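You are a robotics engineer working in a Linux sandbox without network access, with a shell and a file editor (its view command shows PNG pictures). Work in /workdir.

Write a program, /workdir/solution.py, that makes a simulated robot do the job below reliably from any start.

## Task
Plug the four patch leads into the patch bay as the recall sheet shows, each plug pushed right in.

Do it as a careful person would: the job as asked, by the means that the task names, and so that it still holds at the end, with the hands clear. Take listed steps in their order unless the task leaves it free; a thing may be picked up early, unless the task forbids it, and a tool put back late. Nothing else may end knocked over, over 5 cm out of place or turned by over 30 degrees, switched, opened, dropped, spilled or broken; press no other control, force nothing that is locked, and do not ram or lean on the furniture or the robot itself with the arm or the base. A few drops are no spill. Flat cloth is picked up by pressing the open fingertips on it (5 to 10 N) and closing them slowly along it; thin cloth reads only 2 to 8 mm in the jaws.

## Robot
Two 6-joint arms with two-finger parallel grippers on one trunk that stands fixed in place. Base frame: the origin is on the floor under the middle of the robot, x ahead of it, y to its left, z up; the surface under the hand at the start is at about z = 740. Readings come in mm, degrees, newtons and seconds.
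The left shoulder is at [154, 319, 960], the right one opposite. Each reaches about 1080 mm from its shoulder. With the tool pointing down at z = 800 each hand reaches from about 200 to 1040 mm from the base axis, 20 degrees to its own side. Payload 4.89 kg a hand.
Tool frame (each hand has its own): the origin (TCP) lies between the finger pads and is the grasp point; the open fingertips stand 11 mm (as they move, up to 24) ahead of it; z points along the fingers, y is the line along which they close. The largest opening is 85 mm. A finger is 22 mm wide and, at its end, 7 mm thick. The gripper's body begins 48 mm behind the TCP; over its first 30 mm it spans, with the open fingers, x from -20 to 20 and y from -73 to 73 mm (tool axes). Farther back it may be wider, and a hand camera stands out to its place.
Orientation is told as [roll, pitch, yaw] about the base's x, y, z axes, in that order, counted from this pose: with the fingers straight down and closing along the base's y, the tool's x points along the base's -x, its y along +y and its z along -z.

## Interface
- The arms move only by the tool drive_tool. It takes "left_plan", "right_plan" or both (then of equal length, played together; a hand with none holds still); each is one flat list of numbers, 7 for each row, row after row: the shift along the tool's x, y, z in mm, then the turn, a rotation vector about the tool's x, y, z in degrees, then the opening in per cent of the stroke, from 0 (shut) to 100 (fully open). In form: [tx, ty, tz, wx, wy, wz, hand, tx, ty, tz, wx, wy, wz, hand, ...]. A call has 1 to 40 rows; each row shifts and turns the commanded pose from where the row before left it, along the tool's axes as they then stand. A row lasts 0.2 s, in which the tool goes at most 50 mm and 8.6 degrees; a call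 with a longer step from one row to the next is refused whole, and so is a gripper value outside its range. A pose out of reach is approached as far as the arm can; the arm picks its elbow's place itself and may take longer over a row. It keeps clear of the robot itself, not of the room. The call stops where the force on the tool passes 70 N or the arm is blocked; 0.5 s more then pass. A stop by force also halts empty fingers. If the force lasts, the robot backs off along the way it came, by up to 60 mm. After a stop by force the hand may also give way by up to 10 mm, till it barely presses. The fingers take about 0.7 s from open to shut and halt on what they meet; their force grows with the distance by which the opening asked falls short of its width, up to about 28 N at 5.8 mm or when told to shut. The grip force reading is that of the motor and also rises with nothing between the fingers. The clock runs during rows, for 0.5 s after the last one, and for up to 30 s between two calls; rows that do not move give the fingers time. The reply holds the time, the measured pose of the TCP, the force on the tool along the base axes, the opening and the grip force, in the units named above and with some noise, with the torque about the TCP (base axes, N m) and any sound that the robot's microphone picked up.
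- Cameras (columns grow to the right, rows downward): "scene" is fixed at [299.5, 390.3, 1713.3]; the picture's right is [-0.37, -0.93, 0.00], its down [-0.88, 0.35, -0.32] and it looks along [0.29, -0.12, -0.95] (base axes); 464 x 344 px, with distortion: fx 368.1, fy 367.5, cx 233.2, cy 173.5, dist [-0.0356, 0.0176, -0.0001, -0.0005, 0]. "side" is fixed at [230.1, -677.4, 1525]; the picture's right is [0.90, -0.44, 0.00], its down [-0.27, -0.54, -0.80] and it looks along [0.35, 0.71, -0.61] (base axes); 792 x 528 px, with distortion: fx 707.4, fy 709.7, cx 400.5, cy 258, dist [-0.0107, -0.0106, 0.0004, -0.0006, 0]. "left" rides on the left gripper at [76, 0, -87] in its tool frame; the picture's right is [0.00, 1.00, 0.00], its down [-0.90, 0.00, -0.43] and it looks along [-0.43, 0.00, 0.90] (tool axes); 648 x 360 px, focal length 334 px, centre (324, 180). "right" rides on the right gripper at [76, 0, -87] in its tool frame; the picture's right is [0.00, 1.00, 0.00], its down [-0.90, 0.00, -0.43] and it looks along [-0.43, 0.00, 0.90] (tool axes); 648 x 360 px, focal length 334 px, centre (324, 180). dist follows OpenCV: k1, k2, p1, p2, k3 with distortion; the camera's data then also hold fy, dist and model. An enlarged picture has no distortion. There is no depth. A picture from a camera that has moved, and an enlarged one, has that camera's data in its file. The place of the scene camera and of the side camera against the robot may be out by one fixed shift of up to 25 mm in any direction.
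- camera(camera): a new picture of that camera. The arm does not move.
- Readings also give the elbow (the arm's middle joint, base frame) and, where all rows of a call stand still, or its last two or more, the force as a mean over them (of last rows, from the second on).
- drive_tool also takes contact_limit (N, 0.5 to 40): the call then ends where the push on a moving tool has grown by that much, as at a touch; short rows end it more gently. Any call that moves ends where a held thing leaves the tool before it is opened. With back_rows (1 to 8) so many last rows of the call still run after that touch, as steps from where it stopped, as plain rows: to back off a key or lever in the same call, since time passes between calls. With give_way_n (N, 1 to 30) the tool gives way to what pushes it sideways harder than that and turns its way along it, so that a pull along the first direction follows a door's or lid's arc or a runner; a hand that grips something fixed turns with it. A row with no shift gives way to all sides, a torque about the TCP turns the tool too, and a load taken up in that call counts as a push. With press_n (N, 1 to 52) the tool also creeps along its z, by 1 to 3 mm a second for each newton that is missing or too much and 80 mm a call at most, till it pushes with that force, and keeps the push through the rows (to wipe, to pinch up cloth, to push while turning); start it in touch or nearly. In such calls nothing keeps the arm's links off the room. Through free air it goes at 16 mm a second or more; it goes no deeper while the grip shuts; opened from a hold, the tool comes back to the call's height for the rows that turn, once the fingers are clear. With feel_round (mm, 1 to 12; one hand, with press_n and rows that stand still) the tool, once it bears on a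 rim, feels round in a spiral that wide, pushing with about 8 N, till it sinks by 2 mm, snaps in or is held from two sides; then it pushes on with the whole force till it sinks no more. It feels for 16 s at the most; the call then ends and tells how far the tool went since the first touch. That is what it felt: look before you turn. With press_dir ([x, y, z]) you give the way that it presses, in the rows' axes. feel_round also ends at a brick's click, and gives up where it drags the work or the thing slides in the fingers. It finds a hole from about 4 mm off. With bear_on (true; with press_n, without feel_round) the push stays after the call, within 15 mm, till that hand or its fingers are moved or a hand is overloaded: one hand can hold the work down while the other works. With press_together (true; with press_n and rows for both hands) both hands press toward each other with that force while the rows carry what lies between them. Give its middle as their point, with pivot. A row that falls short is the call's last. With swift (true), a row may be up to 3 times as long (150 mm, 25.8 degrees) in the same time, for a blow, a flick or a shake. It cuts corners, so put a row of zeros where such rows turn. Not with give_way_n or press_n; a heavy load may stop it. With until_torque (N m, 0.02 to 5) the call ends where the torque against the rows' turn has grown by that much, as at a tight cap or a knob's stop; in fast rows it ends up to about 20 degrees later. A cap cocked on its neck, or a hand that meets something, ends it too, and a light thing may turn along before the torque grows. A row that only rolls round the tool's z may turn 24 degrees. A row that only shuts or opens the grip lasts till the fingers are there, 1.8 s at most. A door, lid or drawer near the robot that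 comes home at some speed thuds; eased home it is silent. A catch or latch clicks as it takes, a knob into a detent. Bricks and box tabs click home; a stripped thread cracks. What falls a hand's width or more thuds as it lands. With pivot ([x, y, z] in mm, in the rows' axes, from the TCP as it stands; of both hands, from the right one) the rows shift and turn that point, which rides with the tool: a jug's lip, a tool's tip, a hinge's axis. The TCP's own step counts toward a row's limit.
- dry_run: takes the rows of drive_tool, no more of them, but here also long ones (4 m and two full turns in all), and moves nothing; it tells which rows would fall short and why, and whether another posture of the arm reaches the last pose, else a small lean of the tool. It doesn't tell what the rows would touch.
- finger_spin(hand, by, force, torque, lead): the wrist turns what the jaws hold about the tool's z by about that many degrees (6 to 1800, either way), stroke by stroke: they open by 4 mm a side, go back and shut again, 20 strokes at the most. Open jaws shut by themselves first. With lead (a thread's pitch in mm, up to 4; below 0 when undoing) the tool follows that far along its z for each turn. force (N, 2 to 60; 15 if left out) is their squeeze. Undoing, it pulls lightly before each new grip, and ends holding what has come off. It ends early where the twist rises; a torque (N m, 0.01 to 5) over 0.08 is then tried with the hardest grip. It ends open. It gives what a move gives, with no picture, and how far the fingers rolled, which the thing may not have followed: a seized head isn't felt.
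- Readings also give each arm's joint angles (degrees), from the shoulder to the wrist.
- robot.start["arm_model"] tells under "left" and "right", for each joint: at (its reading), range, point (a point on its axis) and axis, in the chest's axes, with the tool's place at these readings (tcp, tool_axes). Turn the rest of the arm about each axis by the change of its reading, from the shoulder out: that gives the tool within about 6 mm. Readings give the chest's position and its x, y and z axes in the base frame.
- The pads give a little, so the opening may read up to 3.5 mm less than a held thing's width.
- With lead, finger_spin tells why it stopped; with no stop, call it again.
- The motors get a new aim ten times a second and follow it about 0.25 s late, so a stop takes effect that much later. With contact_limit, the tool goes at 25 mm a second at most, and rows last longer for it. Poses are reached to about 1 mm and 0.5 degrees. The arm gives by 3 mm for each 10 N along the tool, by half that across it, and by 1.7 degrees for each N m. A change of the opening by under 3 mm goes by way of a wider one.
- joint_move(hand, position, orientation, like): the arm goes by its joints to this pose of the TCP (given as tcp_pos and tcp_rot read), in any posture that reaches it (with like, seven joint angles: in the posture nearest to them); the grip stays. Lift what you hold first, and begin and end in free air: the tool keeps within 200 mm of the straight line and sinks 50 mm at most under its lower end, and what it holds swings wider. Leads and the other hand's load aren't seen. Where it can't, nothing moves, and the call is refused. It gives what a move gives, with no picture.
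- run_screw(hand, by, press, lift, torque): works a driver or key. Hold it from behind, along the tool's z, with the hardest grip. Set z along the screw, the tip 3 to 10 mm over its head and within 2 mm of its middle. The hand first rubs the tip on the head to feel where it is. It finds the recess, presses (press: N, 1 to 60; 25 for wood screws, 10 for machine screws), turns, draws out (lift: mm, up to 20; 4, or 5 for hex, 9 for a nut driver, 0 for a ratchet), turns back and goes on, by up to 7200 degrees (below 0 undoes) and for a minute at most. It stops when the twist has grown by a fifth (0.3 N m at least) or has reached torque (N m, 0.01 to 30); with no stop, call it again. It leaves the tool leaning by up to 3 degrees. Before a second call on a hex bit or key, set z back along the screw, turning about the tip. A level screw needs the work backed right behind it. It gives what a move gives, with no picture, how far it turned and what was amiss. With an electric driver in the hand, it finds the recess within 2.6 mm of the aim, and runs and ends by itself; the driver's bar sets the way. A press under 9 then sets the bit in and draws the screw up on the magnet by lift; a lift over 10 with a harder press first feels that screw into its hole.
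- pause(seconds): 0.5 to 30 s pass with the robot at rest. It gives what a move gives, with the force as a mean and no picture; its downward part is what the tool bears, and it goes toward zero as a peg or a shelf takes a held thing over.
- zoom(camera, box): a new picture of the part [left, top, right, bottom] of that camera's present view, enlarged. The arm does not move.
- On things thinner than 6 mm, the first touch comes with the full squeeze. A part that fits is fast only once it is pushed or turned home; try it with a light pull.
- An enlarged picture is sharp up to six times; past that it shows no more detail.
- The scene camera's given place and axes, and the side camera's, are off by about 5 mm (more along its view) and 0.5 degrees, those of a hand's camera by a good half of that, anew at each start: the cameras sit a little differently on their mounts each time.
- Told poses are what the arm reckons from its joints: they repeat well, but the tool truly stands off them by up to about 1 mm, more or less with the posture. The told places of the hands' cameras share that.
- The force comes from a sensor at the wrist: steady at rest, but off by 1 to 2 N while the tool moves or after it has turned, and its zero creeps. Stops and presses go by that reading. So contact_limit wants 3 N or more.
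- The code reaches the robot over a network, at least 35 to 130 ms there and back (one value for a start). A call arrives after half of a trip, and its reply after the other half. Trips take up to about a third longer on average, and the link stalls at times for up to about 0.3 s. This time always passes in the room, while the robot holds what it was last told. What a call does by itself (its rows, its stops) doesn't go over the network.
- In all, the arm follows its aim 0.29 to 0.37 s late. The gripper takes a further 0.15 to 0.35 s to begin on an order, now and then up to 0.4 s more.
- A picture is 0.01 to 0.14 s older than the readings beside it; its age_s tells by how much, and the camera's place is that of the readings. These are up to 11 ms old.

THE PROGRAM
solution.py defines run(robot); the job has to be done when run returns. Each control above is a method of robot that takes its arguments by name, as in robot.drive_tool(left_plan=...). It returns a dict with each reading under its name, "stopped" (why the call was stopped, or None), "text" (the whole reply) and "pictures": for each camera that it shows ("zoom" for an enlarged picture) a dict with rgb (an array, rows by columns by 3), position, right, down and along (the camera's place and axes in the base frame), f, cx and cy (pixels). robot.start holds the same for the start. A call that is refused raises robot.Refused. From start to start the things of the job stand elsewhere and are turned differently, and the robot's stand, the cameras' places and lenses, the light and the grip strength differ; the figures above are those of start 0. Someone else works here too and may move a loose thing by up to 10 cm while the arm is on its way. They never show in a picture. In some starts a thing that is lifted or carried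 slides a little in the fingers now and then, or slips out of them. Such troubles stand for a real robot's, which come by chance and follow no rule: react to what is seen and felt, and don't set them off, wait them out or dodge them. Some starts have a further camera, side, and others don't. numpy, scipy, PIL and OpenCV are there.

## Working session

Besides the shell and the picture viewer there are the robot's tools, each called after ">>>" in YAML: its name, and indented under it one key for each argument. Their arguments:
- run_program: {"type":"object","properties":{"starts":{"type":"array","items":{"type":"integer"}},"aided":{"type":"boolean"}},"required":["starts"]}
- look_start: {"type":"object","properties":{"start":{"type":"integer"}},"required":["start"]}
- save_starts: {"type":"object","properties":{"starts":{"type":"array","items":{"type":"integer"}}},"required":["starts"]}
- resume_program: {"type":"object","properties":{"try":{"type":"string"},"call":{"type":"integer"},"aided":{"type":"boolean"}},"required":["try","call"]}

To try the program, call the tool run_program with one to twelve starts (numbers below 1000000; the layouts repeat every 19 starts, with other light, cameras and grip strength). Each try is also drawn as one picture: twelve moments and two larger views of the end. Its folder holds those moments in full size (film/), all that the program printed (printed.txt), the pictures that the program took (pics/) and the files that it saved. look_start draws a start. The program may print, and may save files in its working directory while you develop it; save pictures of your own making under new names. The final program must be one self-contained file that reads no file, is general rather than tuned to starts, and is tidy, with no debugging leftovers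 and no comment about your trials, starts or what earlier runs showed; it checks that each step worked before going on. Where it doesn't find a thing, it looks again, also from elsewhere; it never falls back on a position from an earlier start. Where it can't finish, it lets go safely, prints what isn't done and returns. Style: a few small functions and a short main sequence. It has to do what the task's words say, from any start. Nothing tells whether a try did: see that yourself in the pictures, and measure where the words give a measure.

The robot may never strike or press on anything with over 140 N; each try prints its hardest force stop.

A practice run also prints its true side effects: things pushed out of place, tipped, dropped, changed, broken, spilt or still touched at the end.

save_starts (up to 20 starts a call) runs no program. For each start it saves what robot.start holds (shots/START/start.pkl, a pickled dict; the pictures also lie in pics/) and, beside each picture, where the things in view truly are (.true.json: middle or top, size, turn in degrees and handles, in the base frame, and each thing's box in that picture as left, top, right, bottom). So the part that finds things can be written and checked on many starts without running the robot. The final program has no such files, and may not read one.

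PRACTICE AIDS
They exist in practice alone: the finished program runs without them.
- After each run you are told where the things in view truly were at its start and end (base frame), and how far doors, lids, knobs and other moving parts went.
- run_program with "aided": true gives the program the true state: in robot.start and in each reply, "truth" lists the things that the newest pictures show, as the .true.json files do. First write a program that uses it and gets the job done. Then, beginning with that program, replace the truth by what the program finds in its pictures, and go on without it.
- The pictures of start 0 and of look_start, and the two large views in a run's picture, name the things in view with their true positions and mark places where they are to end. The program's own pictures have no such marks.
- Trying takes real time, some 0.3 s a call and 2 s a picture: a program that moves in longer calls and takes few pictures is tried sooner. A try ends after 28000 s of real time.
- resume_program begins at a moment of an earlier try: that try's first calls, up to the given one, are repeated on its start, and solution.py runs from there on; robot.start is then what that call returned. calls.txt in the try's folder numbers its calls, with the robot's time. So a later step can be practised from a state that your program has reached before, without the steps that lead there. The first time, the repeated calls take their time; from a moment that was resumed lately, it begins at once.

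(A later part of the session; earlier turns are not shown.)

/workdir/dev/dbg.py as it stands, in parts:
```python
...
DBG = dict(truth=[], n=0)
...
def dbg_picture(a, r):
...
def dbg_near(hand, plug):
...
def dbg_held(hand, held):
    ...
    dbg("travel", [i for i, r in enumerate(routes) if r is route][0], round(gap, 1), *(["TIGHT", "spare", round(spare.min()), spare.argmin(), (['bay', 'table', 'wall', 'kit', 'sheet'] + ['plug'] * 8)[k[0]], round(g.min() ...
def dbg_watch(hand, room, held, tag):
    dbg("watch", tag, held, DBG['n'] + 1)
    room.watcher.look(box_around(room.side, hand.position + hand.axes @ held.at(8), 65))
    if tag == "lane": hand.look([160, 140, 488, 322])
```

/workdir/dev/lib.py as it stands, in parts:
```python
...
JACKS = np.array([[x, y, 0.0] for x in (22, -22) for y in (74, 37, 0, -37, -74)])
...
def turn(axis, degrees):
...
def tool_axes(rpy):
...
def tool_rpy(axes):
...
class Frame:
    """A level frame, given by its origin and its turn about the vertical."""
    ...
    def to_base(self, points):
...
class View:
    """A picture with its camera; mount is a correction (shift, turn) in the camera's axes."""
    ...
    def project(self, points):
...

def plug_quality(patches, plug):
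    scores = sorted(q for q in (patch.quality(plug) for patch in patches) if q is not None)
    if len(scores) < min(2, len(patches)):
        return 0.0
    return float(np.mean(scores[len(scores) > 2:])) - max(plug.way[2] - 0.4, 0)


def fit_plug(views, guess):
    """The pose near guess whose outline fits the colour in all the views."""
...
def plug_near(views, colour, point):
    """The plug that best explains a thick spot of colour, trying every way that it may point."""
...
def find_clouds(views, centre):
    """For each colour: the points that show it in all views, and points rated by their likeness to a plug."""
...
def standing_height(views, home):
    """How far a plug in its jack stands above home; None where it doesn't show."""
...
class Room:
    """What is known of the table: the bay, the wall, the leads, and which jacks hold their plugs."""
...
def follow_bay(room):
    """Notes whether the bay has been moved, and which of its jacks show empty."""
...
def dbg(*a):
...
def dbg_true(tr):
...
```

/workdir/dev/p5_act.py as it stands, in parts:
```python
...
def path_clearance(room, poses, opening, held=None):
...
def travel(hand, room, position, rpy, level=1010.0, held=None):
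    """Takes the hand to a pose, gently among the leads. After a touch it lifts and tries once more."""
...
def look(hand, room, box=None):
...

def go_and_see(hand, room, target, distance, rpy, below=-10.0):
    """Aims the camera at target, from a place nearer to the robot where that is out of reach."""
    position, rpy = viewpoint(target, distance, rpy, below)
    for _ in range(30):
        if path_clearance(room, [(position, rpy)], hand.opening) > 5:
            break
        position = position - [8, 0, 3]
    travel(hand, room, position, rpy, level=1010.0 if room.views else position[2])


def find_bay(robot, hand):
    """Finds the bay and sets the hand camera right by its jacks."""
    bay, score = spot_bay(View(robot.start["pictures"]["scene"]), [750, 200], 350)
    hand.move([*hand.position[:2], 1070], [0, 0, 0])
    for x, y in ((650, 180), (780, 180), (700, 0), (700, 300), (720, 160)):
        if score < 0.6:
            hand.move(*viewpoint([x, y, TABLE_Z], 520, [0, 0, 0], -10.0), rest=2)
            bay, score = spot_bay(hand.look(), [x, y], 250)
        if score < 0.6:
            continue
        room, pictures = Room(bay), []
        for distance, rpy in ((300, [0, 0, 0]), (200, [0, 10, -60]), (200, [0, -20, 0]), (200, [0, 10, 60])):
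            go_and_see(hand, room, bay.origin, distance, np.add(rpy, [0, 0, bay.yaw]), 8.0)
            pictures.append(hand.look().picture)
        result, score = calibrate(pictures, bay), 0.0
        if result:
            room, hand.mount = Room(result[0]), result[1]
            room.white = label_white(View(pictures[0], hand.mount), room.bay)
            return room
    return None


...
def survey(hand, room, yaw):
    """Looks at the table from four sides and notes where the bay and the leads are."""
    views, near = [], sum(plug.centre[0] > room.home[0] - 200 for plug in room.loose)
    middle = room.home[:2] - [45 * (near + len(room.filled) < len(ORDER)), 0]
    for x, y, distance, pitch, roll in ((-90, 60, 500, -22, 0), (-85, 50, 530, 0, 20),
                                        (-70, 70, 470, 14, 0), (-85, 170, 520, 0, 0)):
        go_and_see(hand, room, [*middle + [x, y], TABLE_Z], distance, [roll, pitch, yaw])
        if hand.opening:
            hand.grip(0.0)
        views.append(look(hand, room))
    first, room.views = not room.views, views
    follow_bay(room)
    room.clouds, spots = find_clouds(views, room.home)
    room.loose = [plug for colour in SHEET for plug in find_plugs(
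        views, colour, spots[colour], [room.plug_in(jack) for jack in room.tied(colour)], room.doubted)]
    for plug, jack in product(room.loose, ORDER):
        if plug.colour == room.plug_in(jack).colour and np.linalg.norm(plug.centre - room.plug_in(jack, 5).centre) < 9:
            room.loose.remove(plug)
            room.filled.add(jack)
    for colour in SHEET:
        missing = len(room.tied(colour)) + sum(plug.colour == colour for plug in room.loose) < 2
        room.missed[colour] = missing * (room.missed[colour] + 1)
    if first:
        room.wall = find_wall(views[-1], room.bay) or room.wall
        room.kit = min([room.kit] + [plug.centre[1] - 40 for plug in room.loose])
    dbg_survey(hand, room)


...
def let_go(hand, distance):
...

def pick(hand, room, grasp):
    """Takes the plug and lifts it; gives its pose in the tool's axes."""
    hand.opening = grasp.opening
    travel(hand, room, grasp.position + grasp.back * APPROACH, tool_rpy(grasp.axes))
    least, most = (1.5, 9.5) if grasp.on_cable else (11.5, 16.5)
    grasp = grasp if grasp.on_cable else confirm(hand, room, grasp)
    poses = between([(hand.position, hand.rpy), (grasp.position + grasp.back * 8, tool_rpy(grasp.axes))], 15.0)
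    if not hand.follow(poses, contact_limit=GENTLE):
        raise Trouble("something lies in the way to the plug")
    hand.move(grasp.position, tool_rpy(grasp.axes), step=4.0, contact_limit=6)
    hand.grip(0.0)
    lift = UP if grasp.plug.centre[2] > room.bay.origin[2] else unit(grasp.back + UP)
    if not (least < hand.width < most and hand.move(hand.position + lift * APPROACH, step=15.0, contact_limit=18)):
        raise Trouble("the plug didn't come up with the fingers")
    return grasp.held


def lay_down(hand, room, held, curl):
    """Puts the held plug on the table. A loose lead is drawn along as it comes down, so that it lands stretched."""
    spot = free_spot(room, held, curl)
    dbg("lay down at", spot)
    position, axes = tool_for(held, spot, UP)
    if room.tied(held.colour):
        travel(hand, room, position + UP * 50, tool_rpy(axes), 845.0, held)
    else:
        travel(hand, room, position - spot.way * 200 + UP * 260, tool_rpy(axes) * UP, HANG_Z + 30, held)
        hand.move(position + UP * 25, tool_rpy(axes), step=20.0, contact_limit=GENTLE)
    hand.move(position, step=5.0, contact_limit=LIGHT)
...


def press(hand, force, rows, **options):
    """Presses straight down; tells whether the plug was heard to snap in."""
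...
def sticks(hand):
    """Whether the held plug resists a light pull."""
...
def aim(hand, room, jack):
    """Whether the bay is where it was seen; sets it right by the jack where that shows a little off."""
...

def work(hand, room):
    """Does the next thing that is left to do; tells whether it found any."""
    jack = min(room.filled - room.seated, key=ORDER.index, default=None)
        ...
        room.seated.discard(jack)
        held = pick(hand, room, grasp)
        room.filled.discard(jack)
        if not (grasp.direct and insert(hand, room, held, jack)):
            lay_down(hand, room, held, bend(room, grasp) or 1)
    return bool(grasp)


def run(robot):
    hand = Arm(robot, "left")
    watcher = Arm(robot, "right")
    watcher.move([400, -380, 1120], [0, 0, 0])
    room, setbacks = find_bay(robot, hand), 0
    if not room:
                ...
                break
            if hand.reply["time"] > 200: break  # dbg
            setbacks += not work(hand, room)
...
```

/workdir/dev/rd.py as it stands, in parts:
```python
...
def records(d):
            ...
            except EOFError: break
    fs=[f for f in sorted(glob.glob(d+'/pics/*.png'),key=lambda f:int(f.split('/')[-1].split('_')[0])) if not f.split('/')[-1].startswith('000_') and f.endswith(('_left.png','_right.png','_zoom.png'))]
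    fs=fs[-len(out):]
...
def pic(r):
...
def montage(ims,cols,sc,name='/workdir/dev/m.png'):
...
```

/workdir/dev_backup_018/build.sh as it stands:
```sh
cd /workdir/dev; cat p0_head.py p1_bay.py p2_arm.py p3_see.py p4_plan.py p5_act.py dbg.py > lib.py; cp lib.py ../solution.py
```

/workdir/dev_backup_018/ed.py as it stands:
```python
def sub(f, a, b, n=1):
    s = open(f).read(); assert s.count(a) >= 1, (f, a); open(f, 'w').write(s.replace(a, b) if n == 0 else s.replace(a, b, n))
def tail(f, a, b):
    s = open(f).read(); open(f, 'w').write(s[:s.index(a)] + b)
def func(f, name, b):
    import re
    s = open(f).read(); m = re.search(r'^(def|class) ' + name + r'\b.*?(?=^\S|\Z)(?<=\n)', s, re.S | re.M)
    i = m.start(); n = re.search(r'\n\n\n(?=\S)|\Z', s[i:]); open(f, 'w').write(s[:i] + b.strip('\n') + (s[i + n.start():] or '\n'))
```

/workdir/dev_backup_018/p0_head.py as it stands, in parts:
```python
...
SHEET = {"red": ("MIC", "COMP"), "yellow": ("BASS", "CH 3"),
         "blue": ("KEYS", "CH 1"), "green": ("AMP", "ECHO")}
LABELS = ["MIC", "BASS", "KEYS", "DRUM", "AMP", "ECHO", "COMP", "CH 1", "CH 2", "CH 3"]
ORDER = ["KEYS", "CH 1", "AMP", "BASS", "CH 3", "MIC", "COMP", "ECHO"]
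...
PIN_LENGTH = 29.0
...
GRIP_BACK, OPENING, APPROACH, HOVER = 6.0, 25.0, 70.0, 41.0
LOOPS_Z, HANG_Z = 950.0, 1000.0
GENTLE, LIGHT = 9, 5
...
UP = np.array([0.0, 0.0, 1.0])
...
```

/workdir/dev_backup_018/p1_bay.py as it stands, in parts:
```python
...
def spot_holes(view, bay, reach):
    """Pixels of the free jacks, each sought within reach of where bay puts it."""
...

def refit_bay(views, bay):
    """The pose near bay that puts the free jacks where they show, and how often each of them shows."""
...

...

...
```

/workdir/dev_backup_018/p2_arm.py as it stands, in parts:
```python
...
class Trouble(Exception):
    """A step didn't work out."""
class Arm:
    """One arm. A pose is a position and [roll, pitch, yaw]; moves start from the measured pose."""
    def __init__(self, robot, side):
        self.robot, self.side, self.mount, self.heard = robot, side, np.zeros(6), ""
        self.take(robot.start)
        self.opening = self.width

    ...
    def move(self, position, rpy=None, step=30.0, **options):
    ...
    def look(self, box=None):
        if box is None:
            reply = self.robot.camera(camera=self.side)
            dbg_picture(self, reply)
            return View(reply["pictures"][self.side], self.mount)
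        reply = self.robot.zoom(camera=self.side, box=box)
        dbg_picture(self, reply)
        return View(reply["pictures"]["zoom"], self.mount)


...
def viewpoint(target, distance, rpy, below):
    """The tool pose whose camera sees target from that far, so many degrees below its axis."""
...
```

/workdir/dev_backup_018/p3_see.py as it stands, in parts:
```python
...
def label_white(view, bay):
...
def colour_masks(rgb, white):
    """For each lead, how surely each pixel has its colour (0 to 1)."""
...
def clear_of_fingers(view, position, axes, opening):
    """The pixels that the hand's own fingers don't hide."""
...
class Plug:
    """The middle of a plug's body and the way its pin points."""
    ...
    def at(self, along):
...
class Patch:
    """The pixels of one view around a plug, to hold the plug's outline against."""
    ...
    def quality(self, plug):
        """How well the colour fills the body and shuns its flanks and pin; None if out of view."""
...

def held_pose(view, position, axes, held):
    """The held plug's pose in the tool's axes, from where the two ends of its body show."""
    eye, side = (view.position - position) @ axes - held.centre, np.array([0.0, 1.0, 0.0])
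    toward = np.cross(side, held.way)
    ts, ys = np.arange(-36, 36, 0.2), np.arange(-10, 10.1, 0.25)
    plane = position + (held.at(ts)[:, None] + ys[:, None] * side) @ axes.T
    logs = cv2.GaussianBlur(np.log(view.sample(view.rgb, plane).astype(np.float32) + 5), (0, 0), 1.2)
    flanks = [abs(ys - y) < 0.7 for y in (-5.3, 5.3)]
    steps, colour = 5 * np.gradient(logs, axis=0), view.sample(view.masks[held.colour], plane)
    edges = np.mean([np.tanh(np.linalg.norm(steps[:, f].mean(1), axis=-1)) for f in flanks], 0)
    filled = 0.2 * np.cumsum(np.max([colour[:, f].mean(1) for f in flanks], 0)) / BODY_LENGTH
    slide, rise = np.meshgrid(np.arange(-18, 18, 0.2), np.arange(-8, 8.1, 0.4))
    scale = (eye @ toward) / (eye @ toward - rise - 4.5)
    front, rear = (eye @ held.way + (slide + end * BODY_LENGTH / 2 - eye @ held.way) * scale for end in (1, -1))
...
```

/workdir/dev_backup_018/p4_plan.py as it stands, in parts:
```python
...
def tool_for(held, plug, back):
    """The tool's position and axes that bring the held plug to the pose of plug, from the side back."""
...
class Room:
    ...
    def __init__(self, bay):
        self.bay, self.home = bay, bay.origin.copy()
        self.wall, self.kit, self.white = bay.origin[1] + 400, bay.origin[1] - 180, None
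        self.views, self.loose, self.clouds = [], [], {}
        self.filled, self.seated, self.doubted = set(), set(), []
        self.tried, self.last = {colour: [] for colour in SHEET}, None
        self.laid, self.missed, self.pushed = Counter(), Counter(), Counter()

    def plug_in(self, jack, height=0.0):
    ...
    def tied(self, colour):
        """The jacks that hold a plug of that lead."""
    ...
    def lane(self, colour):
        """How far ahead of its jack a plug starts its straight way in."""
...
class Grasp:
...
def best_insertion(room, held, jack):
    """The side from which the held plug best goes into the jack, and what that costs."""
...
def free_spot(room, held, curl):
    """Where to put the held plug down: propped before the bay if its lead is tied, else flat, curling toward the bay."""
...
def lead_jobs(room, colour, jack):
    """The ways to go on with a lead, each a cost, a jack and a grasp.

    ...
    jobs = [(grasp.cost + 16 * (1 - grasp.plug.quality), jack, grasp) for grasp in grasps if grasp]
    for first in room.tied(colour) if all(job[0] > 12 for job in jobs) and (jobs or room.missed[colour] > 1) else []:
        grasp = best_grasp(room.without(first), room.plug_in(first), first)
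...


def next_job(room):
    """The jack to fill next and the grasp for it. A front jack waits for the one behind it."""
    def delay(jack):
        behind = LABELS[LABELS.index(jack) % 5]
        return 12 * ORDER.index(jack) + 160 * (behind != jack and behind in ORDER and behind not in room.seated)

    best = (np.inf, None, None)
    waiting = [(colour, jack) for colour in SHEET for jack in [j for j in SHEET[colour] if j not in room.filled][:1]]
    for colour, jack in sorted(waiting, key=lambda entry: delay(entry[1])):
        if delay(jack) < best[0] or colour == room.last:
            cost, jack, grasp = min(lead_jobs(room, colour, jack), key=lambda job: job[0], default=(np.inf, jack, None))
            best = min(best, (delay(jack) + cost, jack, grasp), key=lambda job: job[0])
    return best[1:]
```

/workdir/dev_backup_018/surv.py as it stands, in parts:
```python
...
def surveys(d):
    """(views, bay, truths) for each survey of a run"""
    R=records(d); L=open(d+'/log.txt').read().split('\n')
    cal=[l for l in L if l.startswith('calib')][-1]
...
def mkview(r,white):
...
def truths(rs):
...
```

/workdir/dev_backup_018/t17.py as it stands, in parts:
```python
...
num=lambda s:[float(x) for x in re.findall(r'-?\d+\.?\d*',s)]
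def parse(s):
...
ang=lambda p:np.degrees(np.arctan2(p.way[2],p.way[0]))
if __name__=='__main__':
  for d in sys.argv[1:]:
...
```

View /workdir/dev/m.png

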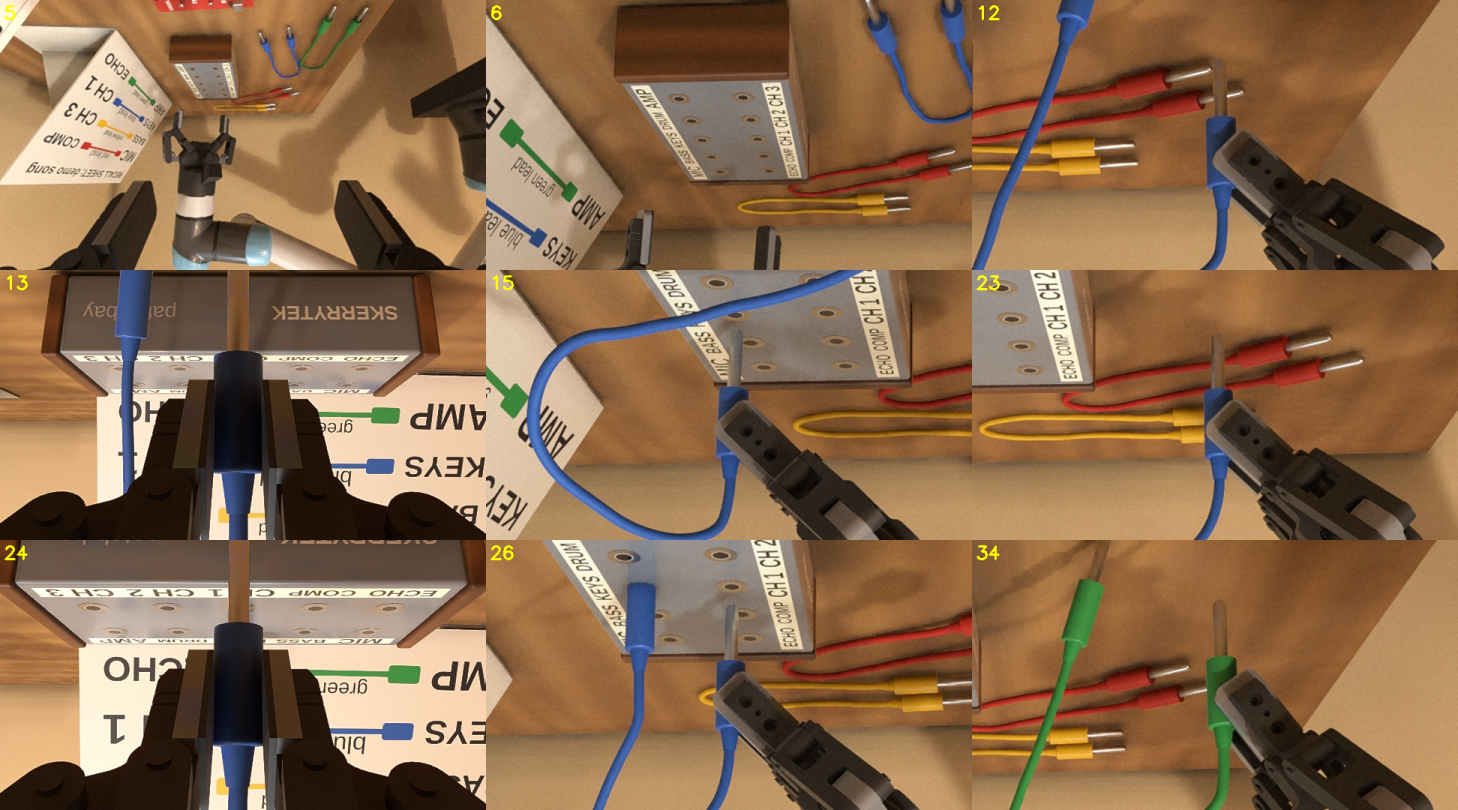

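```bash
cd /workdir/dev; python3 - <<'E'
from ed import *
func('p3_see.py','held_pose','''
def held_pose(view, position, axes, held):
    """The held plug's pose in the tool's axes, from a view of its side. It may have slid or swung between the pads."""
    posed = lambda x: Plug(held.colour, held.centre + [x[0], 0, x[1]], turn([0, 1, 0], 3 * x[2]) @ held.way)
    placed = lambda plug: Plug(plug.colour, position + axes @ plug.centre, axes @ plug.way)
    patch = Patch(view, placed(held), 42.0)
    misfit = lambda x: np.append(patch.misfit(placed(posed(x))), 0.1 * np.array(x))
    guesses = sorted(product(range(-15, 16, 5), repeat=3), key=lambda x: (misfit(x) ** 2).sum())
    fits = [least_squares(misfit, guess, x_scale=3.0, max_nfev=20) for guess in guesses[:4]]
    plug = posed(min(fits, key=lambda fit: fit.cost).x)
    plug.quality = patch.quality(placed(plug)) or 0.0
    return plug
''')
sub('p1_bay.py','def refit_bay(','''def second_mount(picture, bay):
    """The mount of another camera that puts the jacks where they show; None if too few do."""
    holes = spot_holes(View(picture), bay, 15)
    jacks, pixels = bay.to_base(JACKS[list(holes)]), list(holes.values())
    misfit = lambda x: np.concatenate([(View(picture, x).project(jacks) - pixels).ravel(), x[:3] / 3, x[3:] / 0.3])
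    dbg("second mount", len(holes))
    return least_squares(misfit, np.zeros(6), loss="soft_l1").x if len(holes) > 2 else None


def refit_bay(''')
E
sh build.sh; cat surv.py | head -30
cat > t23.py <<'E'
from surv import *
import sys,time
from t17 import parse,ang,num
def cases(d):
    R=records(d); L=open(d+'/log.txt').read().split('\n')
    c=num([l for l in L if l.startswith('calib')][-1].split(']')[0]); bay=Frame(c[:3],c[3])
    white=label_white(View(pic(R[0]),np.array(c[4:])),bay)
    k=next(i for i,r in enumerate(R) if r['file'].endswith('right.png'))
    mount=second_mount(pic(R[k+1]),bay); print(d,'mount',mount,len(spot_holes(View(pic(R[k+1])),bay,15)))
    w2=label_white(View(pic(R[k+1]),mount),bay); print(np.round(white*100),np.round(w2*100))
    for i,l in enumerate(L):
        if l.startswith('   .') and ' l [' in l: last=l
        if l.startswith('watch'):
            n=int(l.split()[-1]); x=num(last[last.index('['):]); pos,A=np.array(x[:3]),tool_axes(x[3:6]); width=x[9]
            v=View(pic(R[n-1]),mount); v.masks=colour_masks(v.rgb,w2); held=parse(l)
            v.clear=clear_of_fingers(v,pos,A,width)|(v.masks[held.colour]>0.5)
            T=[Plug(p.colour,(p.centre-pos)@A,p.way@A) for p in dbg_true(R[n-1]['truth']) if p.colour==held.colour]
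            T=[p for p in T if np.linalg.norm(p.centre-held.centre)<25]
            yield n,l.split()[1],v,pos,A,held,(T[0] if T else None)
if __name__=='__main__':
  ims=[]
  for d in sys.argv[1:]:
    for n,tag,v,pos,A,held,t in cases(d):
        t0=time.time(); s=held_pose(v,pos,A,held); t=t or s
        tw=np.cross([0,1,0],held.way); e=t.at(44.5)-s.at(44.5); e0=t.at(44.5)-held.at(44.5)
        print(f"{n:4d} {tag:5s} {held.colour[0]} az {tool_rpy(A)[2]:4.0f} true pitch {ang(t)-ang(held):5.1f} tip {e0@tw:5.1f} {e0@held.way:5.1f} | err pitch {ang(t)-ang(s):5.1f} tip toward {e@tw:5.1f} along {e@s.way:5.1f} y {e[1]:4.1f} q{s.quality:.2f} {time.time()-t0:.1f}s")
        im=v.rgb[...,::-1].copy(); im[v.clear==0]//=2
        for u in (-28.5,-15.5,15.5,44.5): cv2.circle(im,v.project(pos+A@s.at(u)).astype(int).tolist(),2,(255,255,255),-1)
        cv2.putText(im,str(n),(170,25),0,0.8,(0,255,255),2); ims.append(im[:,164:484])
  montage(ims[:30],6,0.75)
E
python3 t23.py ../runs/019_start1
```

```text
import re
from lib import *
from rd import *
def surveys(d):
    """(views, bay, truths) for each survey of a run"""
    R=records(d); L=open(d+'/log.txt').read().split('\n')
    cal=[l for l in L if l.startswith('calib')][-1]
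    v=[float(x) for x in re.findall(r'-?\d+\.\d*',cal.split(']')[0])]
    bay=Frame(v[:3],v[3]); out=[]; ns=[]
    first=None
    for l in L:
        if l.startswith('   picture'): ns.append(int(l.split()[1]))
        if l.startswith('calib'): first=ns[-4]
        if l.startswith('SURVEY'): out.append(ns[-4:])
    white=label_white(View(pic(R[first-1]),R[-1]['mount']),bay)
    return R,bay,white,out
def mkview(r,white):
    v=View(pic(r),r['mount']); v.masks=colour_masks(v.rgb,white); v.clear=clear_of_fingers(v,r['position'],tool_axes(r['rpy']),r['width']); return v
def truths(rs):
    out=[]; cen=[]
    for r in rs[::-1]:
        out+=[p for p in dbg_true(r['truth']) if all(np.linalg.norm(p.centre-q.centre)>6 for q in out)]
    for r in rs[::-1]:
        for t in r['truth']:
            if t['name'].endswith(' plug'):
                c=np.array(t['centre'])
                if all(np.linalg.norm(c-p.at(8.5))>5 for p in out): out.append(Plug(t['name'].split()[0],c+[0,0,8.5*(t['tilt']<10 or t['tilt']>170)],-UP,-1))
    return out
../runs/019_start1 mount [-0.8 -1.5  1.1  0.2  0.   0. ] 10
[ 6. 13.] [ 8. 16.]
  12 lane  b az   -2 true pitch   0.0 tip   2.1   2.2 | err pitch   0.0 tip toward   0.0 along   0.0 y  0.0 q0.83 1.3s
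  15 hover b az   -2 true pitch   0.1 tip   0.3   1.1 | err pitch   1.0 tip toward  -1.4 along  -0.8 y -1.4 q0.71 1.2s
  23 lane  b az   -2 true pitch  -0.1 tip  -0.4  -0.3 | err pitch  -0.4 tip toward  -0.9 along  -1.6 y -0.1 q0.73 0.9s
  26 hover b az   -2 true pitch  -0.1 tip  -0.4   0.6 | err pitch   0.1 tip toward  -0.8 along  -0.7 y -0.4 q0.70 0.9s
  34 lane  g az   -2 true pitch  -1.7 tip   1.6   1.1 | err pitch  -1.9 tip toward  -0.1 along  -1.3 y -1.8 q0.90 0.8s
  37 hover g az   -2 true pitch  -0.1 tip   0.2   1.1 | err pitch   0.3 tip toward  -0.3 along  -0.7 y  1.0 q0.72 0.9s
```

```bash
cd /workdir/dev; python3 - <<'E'
from ed import *
import re
sub('p1_bay.py','''    """The mount of another camera that puts the jacks where they show; None if too few do."""''','''    """The mount of another camera that puts the jacks where they show."""''')
sub('p1_bay.py','''    jacks, pixels = bay.to_base(JACKS[list(holes)]), list(holes.values())''','''    jacks, pixels = bay.to_base(JACKS[list(holes)]), np.reshape(list(holes.values()), (-1, 2))''')
sub('p1_bay.py','''loss="soft_l1").x if len(holes) > 2 else None''','''loss="soft_l1").x''')
sub('p2_arm.py','''        self.robot, self.side, self.mount, self.heard = robot, side, np.zeros(6), ""
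''','''        self.robot, self.side, self.heard, self.held = robot, side, "", None
        self.mount, self.white = np.zeros(6), np.zeros(2)
''')
sub('p2_arm.py','''        if box is None:
            reply = self.robot.camera(camera=self.side)
            dbg_picture(self, reply)
            return View(reply["pictures"][self.side], self.mount)
        reply = self.robot.zoom(camera=self.side, box=box)
        dbg_picture(self, reply)
        return View(reply["pictures"]["zoom"], self.mount)
''','''        reply = self.robot.zoom(camera=self.side, box=box) if box else self.robot.camera(camera=self.side)
        dbg_picture(self, reply)
        view = View(reply["pictures"]["zoom" if box else self.side], self.mount)
        view.masks = colour_masks(view.rgb, self.white)
        view.clear = clear_of_fingers(view, self.position, self.axes, self.width)
        return view


class Watcher(Arm):
    """The right arm. It holds its camera beside the bay, to see how a plug sits in the other hand."""

    def __init__(self, robot):
        super().__init__(robot, "right")
        self.field = None
        self.move([400, -380, 1120], [0, 0, 0])

    def take_post(self, bay):
        self.move(*viewpoint(bay.origin - [70, 0, 0], 560, [0, -54, 85], -12.0), rest=3)
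        self.field = self.look()
        picture = self.close_up(bay.origin, 110).picture
        self.mount = second_mount(picture, bay)
        self.white = label_white(View(picture, self.mount), bay)

    def close_up(self, point, size):
        half = size * self.field.focal[0] / np.linalg.norm(point - self.field.position) * np.array([1.8, 1.0])
        centre = np.clip(self.field.project(point), half, self.field.rgb.shape[1::-1] - half)
        return self.look(np.round([*centre - half, *centre + half]).astype(int).tolist())

    def check(self, hand):
        """Sets hand.held right; gives how far off its pin's tip was."""
        before, view = hand.held, self.close_up(hand.position, 65)
        view.clear = clear_of_fingers(view, hand.position, hand.axes, hand.width) | (view.masks[before.colour] > 0.5)
        seen = held_pose(view, hand.position, hand.axes, before)
        dbg_held(hand, before, seen)
        hand.held = seen if seen.quality > 0.45 else before
        return np.linalg.norm(hand.held.at(45) - before.at(45))
''')
sub('p4_plan.py','''        self.wall, self.kit, self.white = bay.origin[1] + 400, bay.origin[1] - 180, None''','''        self.wall, self.kit = bay.origin[1] + 400, bay.origin[1] - 180''')
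s=open('p5_act.py').read()
s=re.sub(r'def look\(hand, room.*?\n\n\ndef go_and_see','def go_and_see',s,flags=re.S)
s=s.replace('look(hand, room)','hand.look()').replace('room.white = label_white','hand.white = label_white')
open('p5_act.py','w').write(s)
sub('p5_act.py','''    """Takes the plug and lifts it; gives its pose in the tool's axes."""''','''    """Takes the plug and lifts it."""''')
sub('p5_act.py','''    return grasp.held
''','''    hand.held = grasp.held
''')
sub('p5_act.py','''def lay_down(hand, room, held, curl):''','''def lay_down(hand, room, curl):''')
sub('p5_act.py','''    spot = free_spot(room, held, curl)
''','''    held, spot = hand.held, free_spot(room, hand.held, curl)
''')
func('p5_act.py','enter','''
def enter(hand, room, jack, back):
    """From over the jack, pushes the held plug in and lets go of it; tells whether it went in."""
    position, axes = tool_for(hand.held, room.plug_in(jack, PIN_LENGTH + 3), back)
    if path_clearance(room, [(position - UP * PIN_LENGTH, tool_rpy(axes))], hand.width) < -3:
        return False
    hand.move(position, tool_rpy(axes), step=8.0, contact_limit=GENTLE)
    snapped = press(hand, 17, 5, feel_round=6)
    if not snapped and not sticks(hand):
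        hand.move(position + UP * 9, step=8.0, contact_limit=18)
        return False
    snapped = snapped or press(hand, 18, 10)
    dbg("pressed", hand.position - position + UP * 32, snapped)
    room.filled.add(jack)
    let_go(hand, 110)
    if (standing_height([hand.look()], room.plug_in(jack)) or 0) < 4 and snapped:
        room.seated.add(jack)
    return True
''')
func('p5_act.py','insert','''
def insert(hand, watcher, room, jack):
    """Carries the held plug to the jack and puts it in. Where that fails, the plug is still held.

    A loose lead is lifted till its other plug hangs; let down far out, that ends propped against the bay.
    """
    colour = hand.held.colour
    for level in (LOW_Z if room.tied(colour) else HANG_Z, LOW_Z):
        back, cost = best_insertion(room, hand.held, jack)
        dbg("insert", jack, "back", back * 100, cost)
        if cost == np.inf:
            return False
        position, axes = tool_for(hand.held, room.plug_in(jack, HOVER), back)
        travel(hand, room, position + back * room.lane(colour), tool_rpy(axes), level, hand.held)
        if watcher.check(hand) < 5:
            break
    if hand.move(position, step=15.0, contact_limit=LIGHT):
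        for _ in range(2):
            if hand.width > 11.5 and aim(hand, room, jack):
                watcher.check(hand)
                if enter(hand, room, jack, back):
                    return True
                dbg("TROUBLE missed")
    dbg("TROUBLE no entry")
    room.tried[colour].append((position, axes))
    if hand.width < 11.5 or not hand.move(position + back * 100, tool_rpy(axes), step=15.0, contact_limit=LIGHT):
        raise Trouble("the plug was lost at the jack")
    watcher.check(hand)
    return False
''')
sub('p5_act.py','845.0','LOW_Z',0)
sub('p5_act.py','HANG_Z + 30','HANG_Z',0)
sub('p0_head.py','LOOPS_Z, HANG_Z = 950.0, 1000.0','LOW_Z, LOOPS_Z, HANG_Z = 845.0, 950.0, 1030.0')
sub('p5_act.py','def work(hand, room):','def work(hand, watcher, room):')
sub('p5_act.py','held = pick(hand, room, grasp)','pick(hand, room, grasp)')
sub('p5_act.py','insert(hand, room, held, jack)):','insert(hand, watcher, room, jack)):')
sub('p5_act.py','lay_down(hand, room, held, bend','lay_down(hand, room, bend')
sub('p5_act.py','work(hand, room)\n','work(hand, watcher, room)\n')
sub('p5_act.py','''    hand = Arm(robot, "left")
    watcher = Arm(robot, "right")
    watcher.move([400, -380, 1120], [0, 0, 0])
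''','''    hand, watcher = Arm(robot, "left"), Watcher(robot)
''')
s=open('p5_act.py').read()
s=re.sub(r'    watcher.move\(\*viewpoint.*?\n    for _ in range\(20\)','    watcher.take_post(room.bay)\n    for _ in range(20)',s,flags=re.S)
s=s.replace('hand.reply["time"] > 200','hand.reply["time"] > 1100')
open('p5_act.py','w').write(s)
s=open('dbg.py').read()
s=s[:s.index('def dbg_watch')]
s=re.sub(r'def dbg_held.*?(?=def dbg_survey)','''def dbg_held(hand, before, seen):
    p = dbg_near(hand, Plug(seen.colour, hand.position + hand.axes @ seen.centre, hand.axes @ seen.way, -1))
    t = Plug(p.colour, (p.centre - hand.position) @ hand.axes, p.way @ hand.axes, p.quality)
    ang = lambda p: np.degrees(np.arctan2(p.way[2], p.way[0])); tw = np.cross([0, 1, 0], seen.way)
    d, e = seen.at(44.5) - before.at(44.5), t.at(44.5) - seen.at(44.5)
    dbg("watch", DBG['n'], before, hand.position, hand.rpy, hand.width)
    dbg("SLIP" if np.linalg.norm(d) > 5 else "held", DBG['n'], f"az {hand.rpy[2]:.0f} pitch {ang(seen) - ang(before):.1f} tip {d @ tw:.1f} {d @ seen.way:.1f} q{seen.quality:.2f}", f"| err {ang(t) - ang(seen):.1f} {e @ tw:.1f} {e @ seen.way:.1f} y {e[1]:.1f}" if t.quality > 0 else "")
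''',s,flags=re.S)
open('dbg.py','w').write(s)
sub('sum.sh',"JOB\\|","JOB\\|SLIP\\|")
sub('p4_plan.py','''    def delay(jack):
        behind = LABELS[LABELS.index(jack) % 5]
        return 12 * ORDER.index(jack) + 160 * (behind != jack and behind in ORDER and behind not in room.seated)

    best = (np.inf, None, None)
    waiting = [(colour, jack) for colour in SHEET for jack in [j for j in SHEET[colour] if j not in room.filled][:1]]
    for colour, jack in sorted(waiting, key=lambda entry: delay(entry[1])):
        if delay(jack) < best[0] or colour == room.last:
            cost, jack, grasp = min(lead_jobs(room, colour, jack), key=lambda job: job[0], default=(np.inf, jack, None))
            best = min(best, (delay(jack) + cost, jack, grasp), key=lambda job: job[0])
    return best[1:]''','''    best = (np.inf, None, None)
    for turn_, jack in enumerate(ORDER):
        colour, behind = room.plug_in(jack).colour, LABELS[LABELS.index(jack) % 5]
        waits = jack != behind and not {behind, SHEET[colour][0]} <= room.seated
        if jack not in room.filled and not waits and 12 * turn_ < best[0]:
            for cost, *job in lead_jobs(room, colour, jack):
                best = min(best, (12 * turn_ + cost, *job), key=lambda entry: entry[0])
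    return best[1:]''')
sub('p4_plan.py','turn_','rank',0)
sub('p4_plan.py','all(job[0] > 12 for job in jobs)','all(job[0] > 20 for job in jobs)')
E
grep -n 'room.last\|HANG_Z' p*.py; cat t22.py t15.py; sh build.sh; python3 -c "import lib"
```

```text
p0_head.py:26:LOW_Z, LOOPS_Z, HANG_Z = 845.0, 950.0, 1030.0
p5_act.py:180:        travel(hand, room, position - spot.way * 200 + UP * 260, tool_rpy(axes) * UP, HANG_Z, held)
p5_act.py:238:    for level in (LOW_Z if room.tied(colour) else HANG_Z, LOW_Z):
p5_act.py:297:        room.last, room.pushed[jack] = grasp.plug.colour, 0
p5_act.py:298:        room.tried[room.last].append((grasp.position, grasp.axes))
from t15 import *
lib.dbg=lambda *a: None
for a in sys.argv[1:]:
    d,k,col=a.split(':'); R,bay,white,S=surveys('../runs/'+d); views=[mkview(R[n-1],white) for n in S[int(k)]]
    clouds,spots=find_clouds(views,bay.origin); pts,rating=spots[col]; done=[np.zeros(3)]
    print(a,[p for p in truths([R[n-1] for n in S[int(k)]]) if p.colour==col])
    for i in range(3):
        rating=np.where(cKDTree(done).query(pts)[0]>14,rating,0); done.append(pts[rating.argmax()]); print('   ',round(rating.max(),1),plug_near(views,col,done[-1]))
from surv import *
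import time,lib,sys
lib.dbg=lambda *a: print(*a)
def state(d,k,filled):
    R,bay,white,S=surveys('../runs/'+d); ns=S[k]
    L=[l for l in open('../runs/'+d+'/log.txt') if l.startswith('SURVEY')][k]
    room=Room(bay); room.white=white; room.wall=int(L.split()[2]); room.kit=int(L.split()[4]); room.views=[mkview(R[n-1],white) for n in ns]
    if filled is None: filled=[j for j in ORDER if "'"+j+"'" in L]
    room.filled=set(filled); room.seated=set(filled)
    t0=time.time(); follow_bay(room); room.clouds,spots=find_clouds(room.views,room.home)
    room.loose=[plug for colour in SHEET for plug in find_plugs(room.views, colour, spots[colour], [room.plug_in(jack) for jack in room.tied(colour)], room.doubted)]
    print(filled,room.loose,round(time.time()-t0,1)); return room
if __name__=='__main__':
  for a in sys.argv[1:]:
    d,k,*last=a.split(':'); room=state(d,int(k),None); room.last=last[0] if last else None; t0=time.time()
    jack,g=next_job(room); print('->',jack,g and (g.position,tool_rpy(g.axes),g.style),round(time.time()-t0,1))
```

```bash
cd /workdir/dev; python3 - <<'E'
from ed import *
sub('p5_act.py','''        room.last, room.pushed[jack] = grasp.plug.colour, 0
        room.tried[room.last].append((grasp.position, grasp.axes))
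''','''        room.pushed[jack] = 0
        room.tried[grasp.plug.colour].append((grasp.position, grasp.axes))
''')
sub('p4_plan.py','self.tried, self.last = {colour: [] for colour in SHEET}, None','self.tried = {colour: [] for colour in SHEET}')
sub('surv.py',"""        if l.startswith('SURVEY')""","""        if l.startswith('SURVEY')""")
E
sh build.sh; grep -n 'SURVEY' ../runs/018_start18/log.txt | cut -c1-170; grep -n 'SURVEY' ../runs/014_start6/log.txt | grep -v 'missing 0' | cut -c1-170; cat sv2.py; python3 t22.py 018_start18:4:red 018_start18:5:red 018_start18:6:red 018_start18:7:red
```

```text
30:SURVEY wall 577 kit -61 [] [] r97 r97 y96 y96 b97 b97 g100 g99 missing 0
76:SURVEY wall 577 kit -61 ['KEYS'] [] r98 r98 y95 y94 b100 g100 g99 missing 0
119:SURVEY wall 577 kit -61 ['CH 1', 'KEYS'] [] r98 r97 y96 y96 g100 g99 missing 0
165:SURVEY wall 577 kit -61 ['AMP', 'CH 1', 'KEYS'] [] r74 y95 y94 g99 missing 1
212:SURVEY wall 577 kit -61 ['AMP', 'BASS', 'CH 1', 'KEYS'] [] r73 y90 g100 missing 1
243:SURVEY wall 577 kit -61 ['AMP', 'BASS', 'CH 1', 'KEYS'] [] r77 y87 g99 missing 1
287:SURVEY wall 577 kit -61 ['AMP', 'BASS', 'CH 1', 'KEYS'] [] y95 g99 missing 2
336:SURVEY wall 577 kit -61 ['AMP', 'BASS', 'CH 1', 'KEYS'] [] y97 g100 missing 2
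379:SURVEY wall 577 kit -61 ['AMP', 'BASS', 'CH 1', 'CH 3', 'KEYS'] [] g99 missing 2
422:SURVEY wall 577 kit -61 ['AMP', 'BASS', 'CH 1', 'CH 3', 'ECHO', 'KEYS'] []  missing 2
437:SURVEY wall 577 kit -61 ['AMP', 'BASS', 'CH 1', 'CH 3', 'ECHO', 'KEYS'] [] r77 missing 1
471:SURVEY wall 577 kit -61 ['AMP', 'BASS', 'CH 1', 'CH 3', 'ECHO', 'KEYS'] [] r97 r96 missing 0
508:SURVEY wall 577 kit -61 ['AMP', 'BASS', 'CH 1', 'CH 3', 'ECHO', 'KEYS'] [] r98 r97 missing 0
545:SURVEY wall 577 kit -61 ['AMP', 'BASS', 'CH 1', 'CH 3', 'ECHO', 'KEYS'] [] r98 r97 missing 0
582:SURVEY wall 577 kit -61 ['AMP', 'BASS', 'CH 1', 'CH 3', 'ECHO', 'KEYS'] [] r97 r97 missing 0
215:SURVEY wall 678 kit 72 ['AMP', 'BASS', 'CH 1', 'KEYS'] [] r99 y95 g99 missing 1
258:SURVEY wall 678 kit 72 ['AMP', 'BASS', 'CH 1', 'CH 3', 'KEYS'] [] r76 g93 missing 1
289:SURVEY wall 678 kit 72 ['AMP', 'BASS', 'CH 1', 'CH 3', 'KEYS'] [] r72 g79 missing 1
# montage of survey views over several runs: sv2.py cols scale RUN:view:k,k,k ...
from surv import *
import sys
ims=[]
for a in sys.argv[3:]:
    d,v,ks=a.split(':'); R,bay,white,S=surveys('../runs/'+d)
    for k in ks.split(','):
        n=S[int(k)][int(v)]; im=cv2.imread(R[n-1]['file'])[:270,130:520].copy(); cv2.putText(im,f"{d[4:]} s{k} p{n}",(5,15),0,0.5,(0,255,255),1); ims.append(im)
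montage(ims,int(sys.argv[1]),float(sys.argv[2]))
018_start18:4:red [<red [760.6 336.  747. ] [-91.  42.   0.] q1.00>, <red [757.4 354.3 747. ] [-98.  17.   0.] q1.00>]
    6.8 <red [762.4 338.  748.2] [ 62. -78.  -8.] q0.47>
    6.8 <red [760.1 351.3 746.6] [-99.   9.   8.] q0.73>
    6.7 <red [756.9 344.6 748.3] [-61.  78. -10.] q0.51>
018_start18:5:red [<red [760.6 336.  747. ] [-91.  42.   0.] q1.00>, <red [757.4 354.3 747. ] [-98.  17.   0.] q1.00>]
    6.8 <red [760.3 351.6 746.5] [-99.   9.   8.] q0.77>
    6.7 <red [761.4 336.6 746.4] [-87.  49.   2.] q0.58>
    6.6 <red [756.7 344.7 748.6] [-65.  76.  -1.] q0.53>
018_start18:6:red [<red [760.6 336.  747. ] [-91.  42.   0.] q1.00>, <red [757.4 354.3 747. ] [-98.  17.   0.] q1.00>]
    6.9 <red [763.5 334.9 748.9] [ 73. -67. -13.] q0.51>
    6.6 <red [757.  342.9 750.1] [-73.  67.  13.] q0.53>
    6.6 <red [760.  351.3 745.3] [-99.  12.   1.] q0.67>
018_start18:7:red [<red [760.6 336.  747. ] [-91.  42.   0.] q1.00>, <red [757.4 354.3 747. ] [-98.  17.   0.] q1.00>]
    6.8 <red [756.9 343.3 749.5] [-65.  76.  -3.] q0.53>
    6.6 <red [760.3 350.7 746.2] [-99.   7.   8.] q0.67>
    6.6 <red [763.5 334.9 749.1] [ 73. -67. -14.] q0.49>
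```

```bash
cd /workdir/dev; python3 - <<'E'
from ed import *
sub('p3_see.py','def plug_quality(','''def blanked(views, plugs):
    """The views without the pixels that those plugs cover."""
    views = [copy(view) for view in views]
    for view, plug in product(views, plugs):
        view.clear, scale = view.clear.copy(), view.focal[0] / np.linalg.norm(plug.centre - view.position)
        for ends, width in (([-9.5, 9.5], 14.5), ([-30, 0], 8.0)):
            cv2.line(view.clear, *view.project(plug.at(ends)).round().astype(int).tolist(), 0, round(width * scale))
    return views


def plug_quality(''')
func('p3_see.py','find_plugs','''
def touching_pair(views, plug, points, rating):
    """Two plugs whose outlines merge, the first about where plug is."""
    apart = cKDTree(plug.at(np.arange(-25, 20, 3.0))).query(points)[0]
    pair = [plug, Plug(plug.colour, points[np.argmax(rating * (apart > 9) * (apart < 25))], UP)]
    for k in (1, 0, 1):
        pair[k] = plug_near(blanked(views, [pair[1 - k]]), plug.colour, pair[k].centre)
    dbg("pair", pair)
    return pair if np.linalg.norm(pair[0].centre - pair[1].centre) > 12 else []


def find_plugs(views, colour, spots, known, doubted):
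    """The plugs of one lead apart from the known ones; a closer look showed none at the doubted places."""
    def judged(plugs):
        for plug in plugs:
            plug.quality -= 0.12 * sum(np.linalg.norm(plug.centre - place) < 12 for place in doubted)
        return plugs

    def best(plugs):
        chosen = []
        for plug in sorted(plugs, key=lambda p: -p.quality):
            if plug.quality > 0.7 and all(np.linalg.norm(plug.centre - p.centre) > 10 for p in known + chosen):
                chosen.append(plug)
        return chosen[:2 - len(known)]

    (points, rating), views, tried, done = spots, blanked(views, known), [], [np.zeros(3)]
    for _ in range(8):
        if len(known) + sum(plug.quality > 0.88 for plug in best(tried)) == 2:
            return best(tried)
        taken = [point for plug in known + best(tried) for point in plug.at(np.arange(-25, 20, 3.0))]
        left = np.where(cKDTree(done + taken).query(points)[0] > 14, rating, 0)
        if left.max(initial=0) > 3:
            done.append(points[left.argmax()])
            tried += judged([plug_near(views, colour, done[-1])])
    pair = judged(touching_pair(views, max(tried, key=lambda p: p.quality), *spots)) if tried and not known else []
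    return max(best(tried), best(pair), key=lambda plugs: sum(plug.quality for plug in plugs))
''')
sub('p5_act.py','''    view = hand.look()
    plug = fit_plug(room.views + [view, view], grasp.plug)
''','''    plugs = room.loose + [room.plug_in(jack) for jack in room.filled]
    others = [p for p in plugs if p.colour == grasp.plug.colour and np.linalg.norm(p.centre - grasp.plug.centre) > 10]
    *views, view = blanked(room.views + [hand.look()], others)
    plug = fit_plug(views + [view, view], grasp.plug)
''')
E
sh build.sh; cat > t24.py <<'E'
from surv import *
import lib,sys,time
from multiprocessing import Pool
lib.dbg=lambda *a: None
def one(a):
    d,k=a; R,bay,white,S=surveys('../runs/'+d); ns=S[k]; views=[mkview(R[n-1],white) for n in ns]
    L=[l for l in open('../runs/'+d+'/log.txt') if l.startswith('SURVEY')][k]
    room=Room(bay); room.views=views; room.filled={j for j in ORDER if "'"+j+"'" in L}; follow_bay(room)
    t0=time.time(); clouds,spots=find_clouds(views,room.home)
    loose=[p for c in SHEET for p in find_plugs(views,c,spots[c],[room.plug_in(j) for j in room.tied(c)],[])]
    T=truths([R[n-1] for n in ns])
    def err(p):
        t=min([t for t in T if t.colour==p.colour] or [p],key=lambda t:np.linalg.norm(t.centre-p.centre))
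        e=np.linalg.norm(t.centre-p.centre); a=np.degrees(np.arccos(np.clip(t.way@p.way,-1,1)))
        return f"(e{e:.0f},a{a:.0f})" if (e>4 or a>12) and t.quality>0 or e>15 else ''
    new=' '.join(f"{p.colour[0]}{p.quality*100:.0f}{err(p)}" for p in loose); old=L[L.rindex(']')+2:].strip()
    miss=8-len(room.filled)-len(loose)
    return f"{d} {k}: {new} missing {miss} {time.time()-t0:.0f}s  <- {old}" if miss or '(' in new or 'missing 0' not in old or '(' in old else None
if __name__=='__main__':
    jobs=[(d.split('/')[-1],k) for d in sys.argv[1:] for k in range(len(surveys(d)[3]))]
    with Pool(int(__import__('os').cpu_count())) as P:
        for r in P.imap(one,jobs):
            if r: print(r)
    print(len(jobs))
E
nproc; OMP_NUM_THREADS=1 timeout 570 python3 t24.py ../runs/018_* ../runs/014_start6
```

```text
2
018_start14 0: r97 r95 y96 y94(e5,a6) b92 b92 g100 g100 missing 0 5s  <- r97 r95 y95 y94 b93 b92 g100 g100 missing 0
018_start14 1: r97 r97 y94(e4,a6) y93 b91 g100 g100 missing 0 6s  <- r97 r97 y94 y93 b74 g100 g100 missing 0
018_start14 2: r96 r95 y95 y93(e5,a6) b95 b94 g100 g100 missing 0 5s  <- r96 r95 y95 y94 b95 b94 g100 g100 missing 0
018_start14 3: r96 r96 y95(e4,a6) y94(e5,a6) b95 b95 g100 g100 missing 0 6s  <- r97 r96 y95 y94 b96 b95 g100 g100 missing 0
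018_start14 4: r96 r95 y95 y94(e4,a6) g100 g100 missing 1 8s  <- r96 r95 y95 y94 g100 g100 missing 1
018_start14 5: r97 r94 y96 y94(e5,a7) b94 g99 missing 0 7s  <- r97 r94 y96 y94 b94 g99 missing 0
018_start14 6: r96(e4,a0) r95 y97(e6,a2) b88 g99 missing 1 13s  <- r96 r96 y97 b88 g99 missing 1
018_start14 7: r95 r95 y97(e5,a3) y97(e5,a4) b98 g97 missing 0 5s  <- r95 r95 y98 y95(e6) b98 g97 missing 0
018_start14 9: r96 r96 y95(e4,a5) y94 b100 g98 missing 0 4s  <- r96 r96 y95 y94 b100 g98 missing 0
018_start14 10: r97 r96 y95(e5,a4) y94 b92 g94 missing 0 4s  <- r96 r96 y95 y94 b92 g94 missing 0
018_start14 11: r97 r94 y95(e4,a6) y94(e4,a6) b94 g97 missing 0 4s  <- r97 r94 y95 y94 b94 g97 missing 0
018_start14 12: r96 r95 y96 y94(e5,a5) b92 g91(e13,a34) missing 0 4s  <- r96 r95 y95 y94 b92 g97 missing 0
018_start14 13: r96 r95 y94 y93(e5,a6) b86 g98 missing 0 7s  <- r96 r95 y94 y93 b86 g98 missing 0
018_start18 0: r97 r97(e4,a3) y96(e4,a3) y96 b97 b97 g100 g99 missing 0 5s  <- r97 r97 y96 y96 b97 b97 g100 g99 missing 0
018_start18 3: r96 r96 y95 y94 g99 missing 0 9s  <- r74 y95 y94 g99 missing 1
018_start18 4: r96 r95 y90 g100 missing 0 9s  <- r73 y90 g100 missing 1
018_start18 5: r96 r93 y88 g99 missing 0 12s  <- r77 y87 g99 missing 1
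018_start18 6: r95 r94 y95(e2,a16) g99 missing 0 7s  <- y95 g99 missing 2
018_start18 7: r96 r94 y97 g100 missing 0 8s  <- y97 g100 missing 2
018_start18 8: r95 r92 g99 missing 0 7s  <- g99 missing 2
018_start18 9: r95 r93 missing 0 8s  <- missing 2
018_start18 10: r97 r96 missing 0 8s  <- r77 missing 1
018_start3 0: r98 r97 y92(e4,a5) y91(e4,a7) b99 b97 g100 g100 missing 0 6s  <- r98 r97 y92 y91 b99 b97 g100 g100 missing 0
018_start3 1: r98 r98 y92(e4,a5) y89(e4,a3) b98 g100 g100 missing 0 6s  <- r99 r98 y92 y90 b99 g100 g100 missing 0
018_start3 2: r98 r97 y94(e4,a4) y93(e4,a3) g100 g100 missing 0 4s  <- r98 r97 y94 y93 g100 g100 missing 0
018_start3 3: r98 r98 y93(e4,a5) y92(e4,a3) g100 missing 0 4s  <- r98 r98 y93 y92 g100 missing 0
018_start3 5: r98 r97(e4,a1) g100 missing 0 2s  <- r97 r97 g100 missing 0
014_start6 1: r98 r97 y95(e4,a3) y92(e4,a19) b99 g100 g100 missing 0 5s  <- r98 r97 y95 y92 b99 g100 g100 missing 0
014_start6 2: r98 r98 y96 y95(e4,a3) g100 g100 missing 0 4s  <- r98 r98 y96 y95 g100 g100 missing 0
014_start6 3: r98 r97 y94 y94(e4,a4) g99 missing 0 3s  <- r98 r98 y95 y94 g99 missing 0
014_start6 4: r99 y95 g99 missing 1 7s  <- r99 y95 g99 missing 1
014_start6 5: r97 r97 g93 missing 0 8s  <- r76 g93 missing 1
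014_start6 6: r95 r93 g79 missing 0 10s  <- r72 g79 missing 1
62
```

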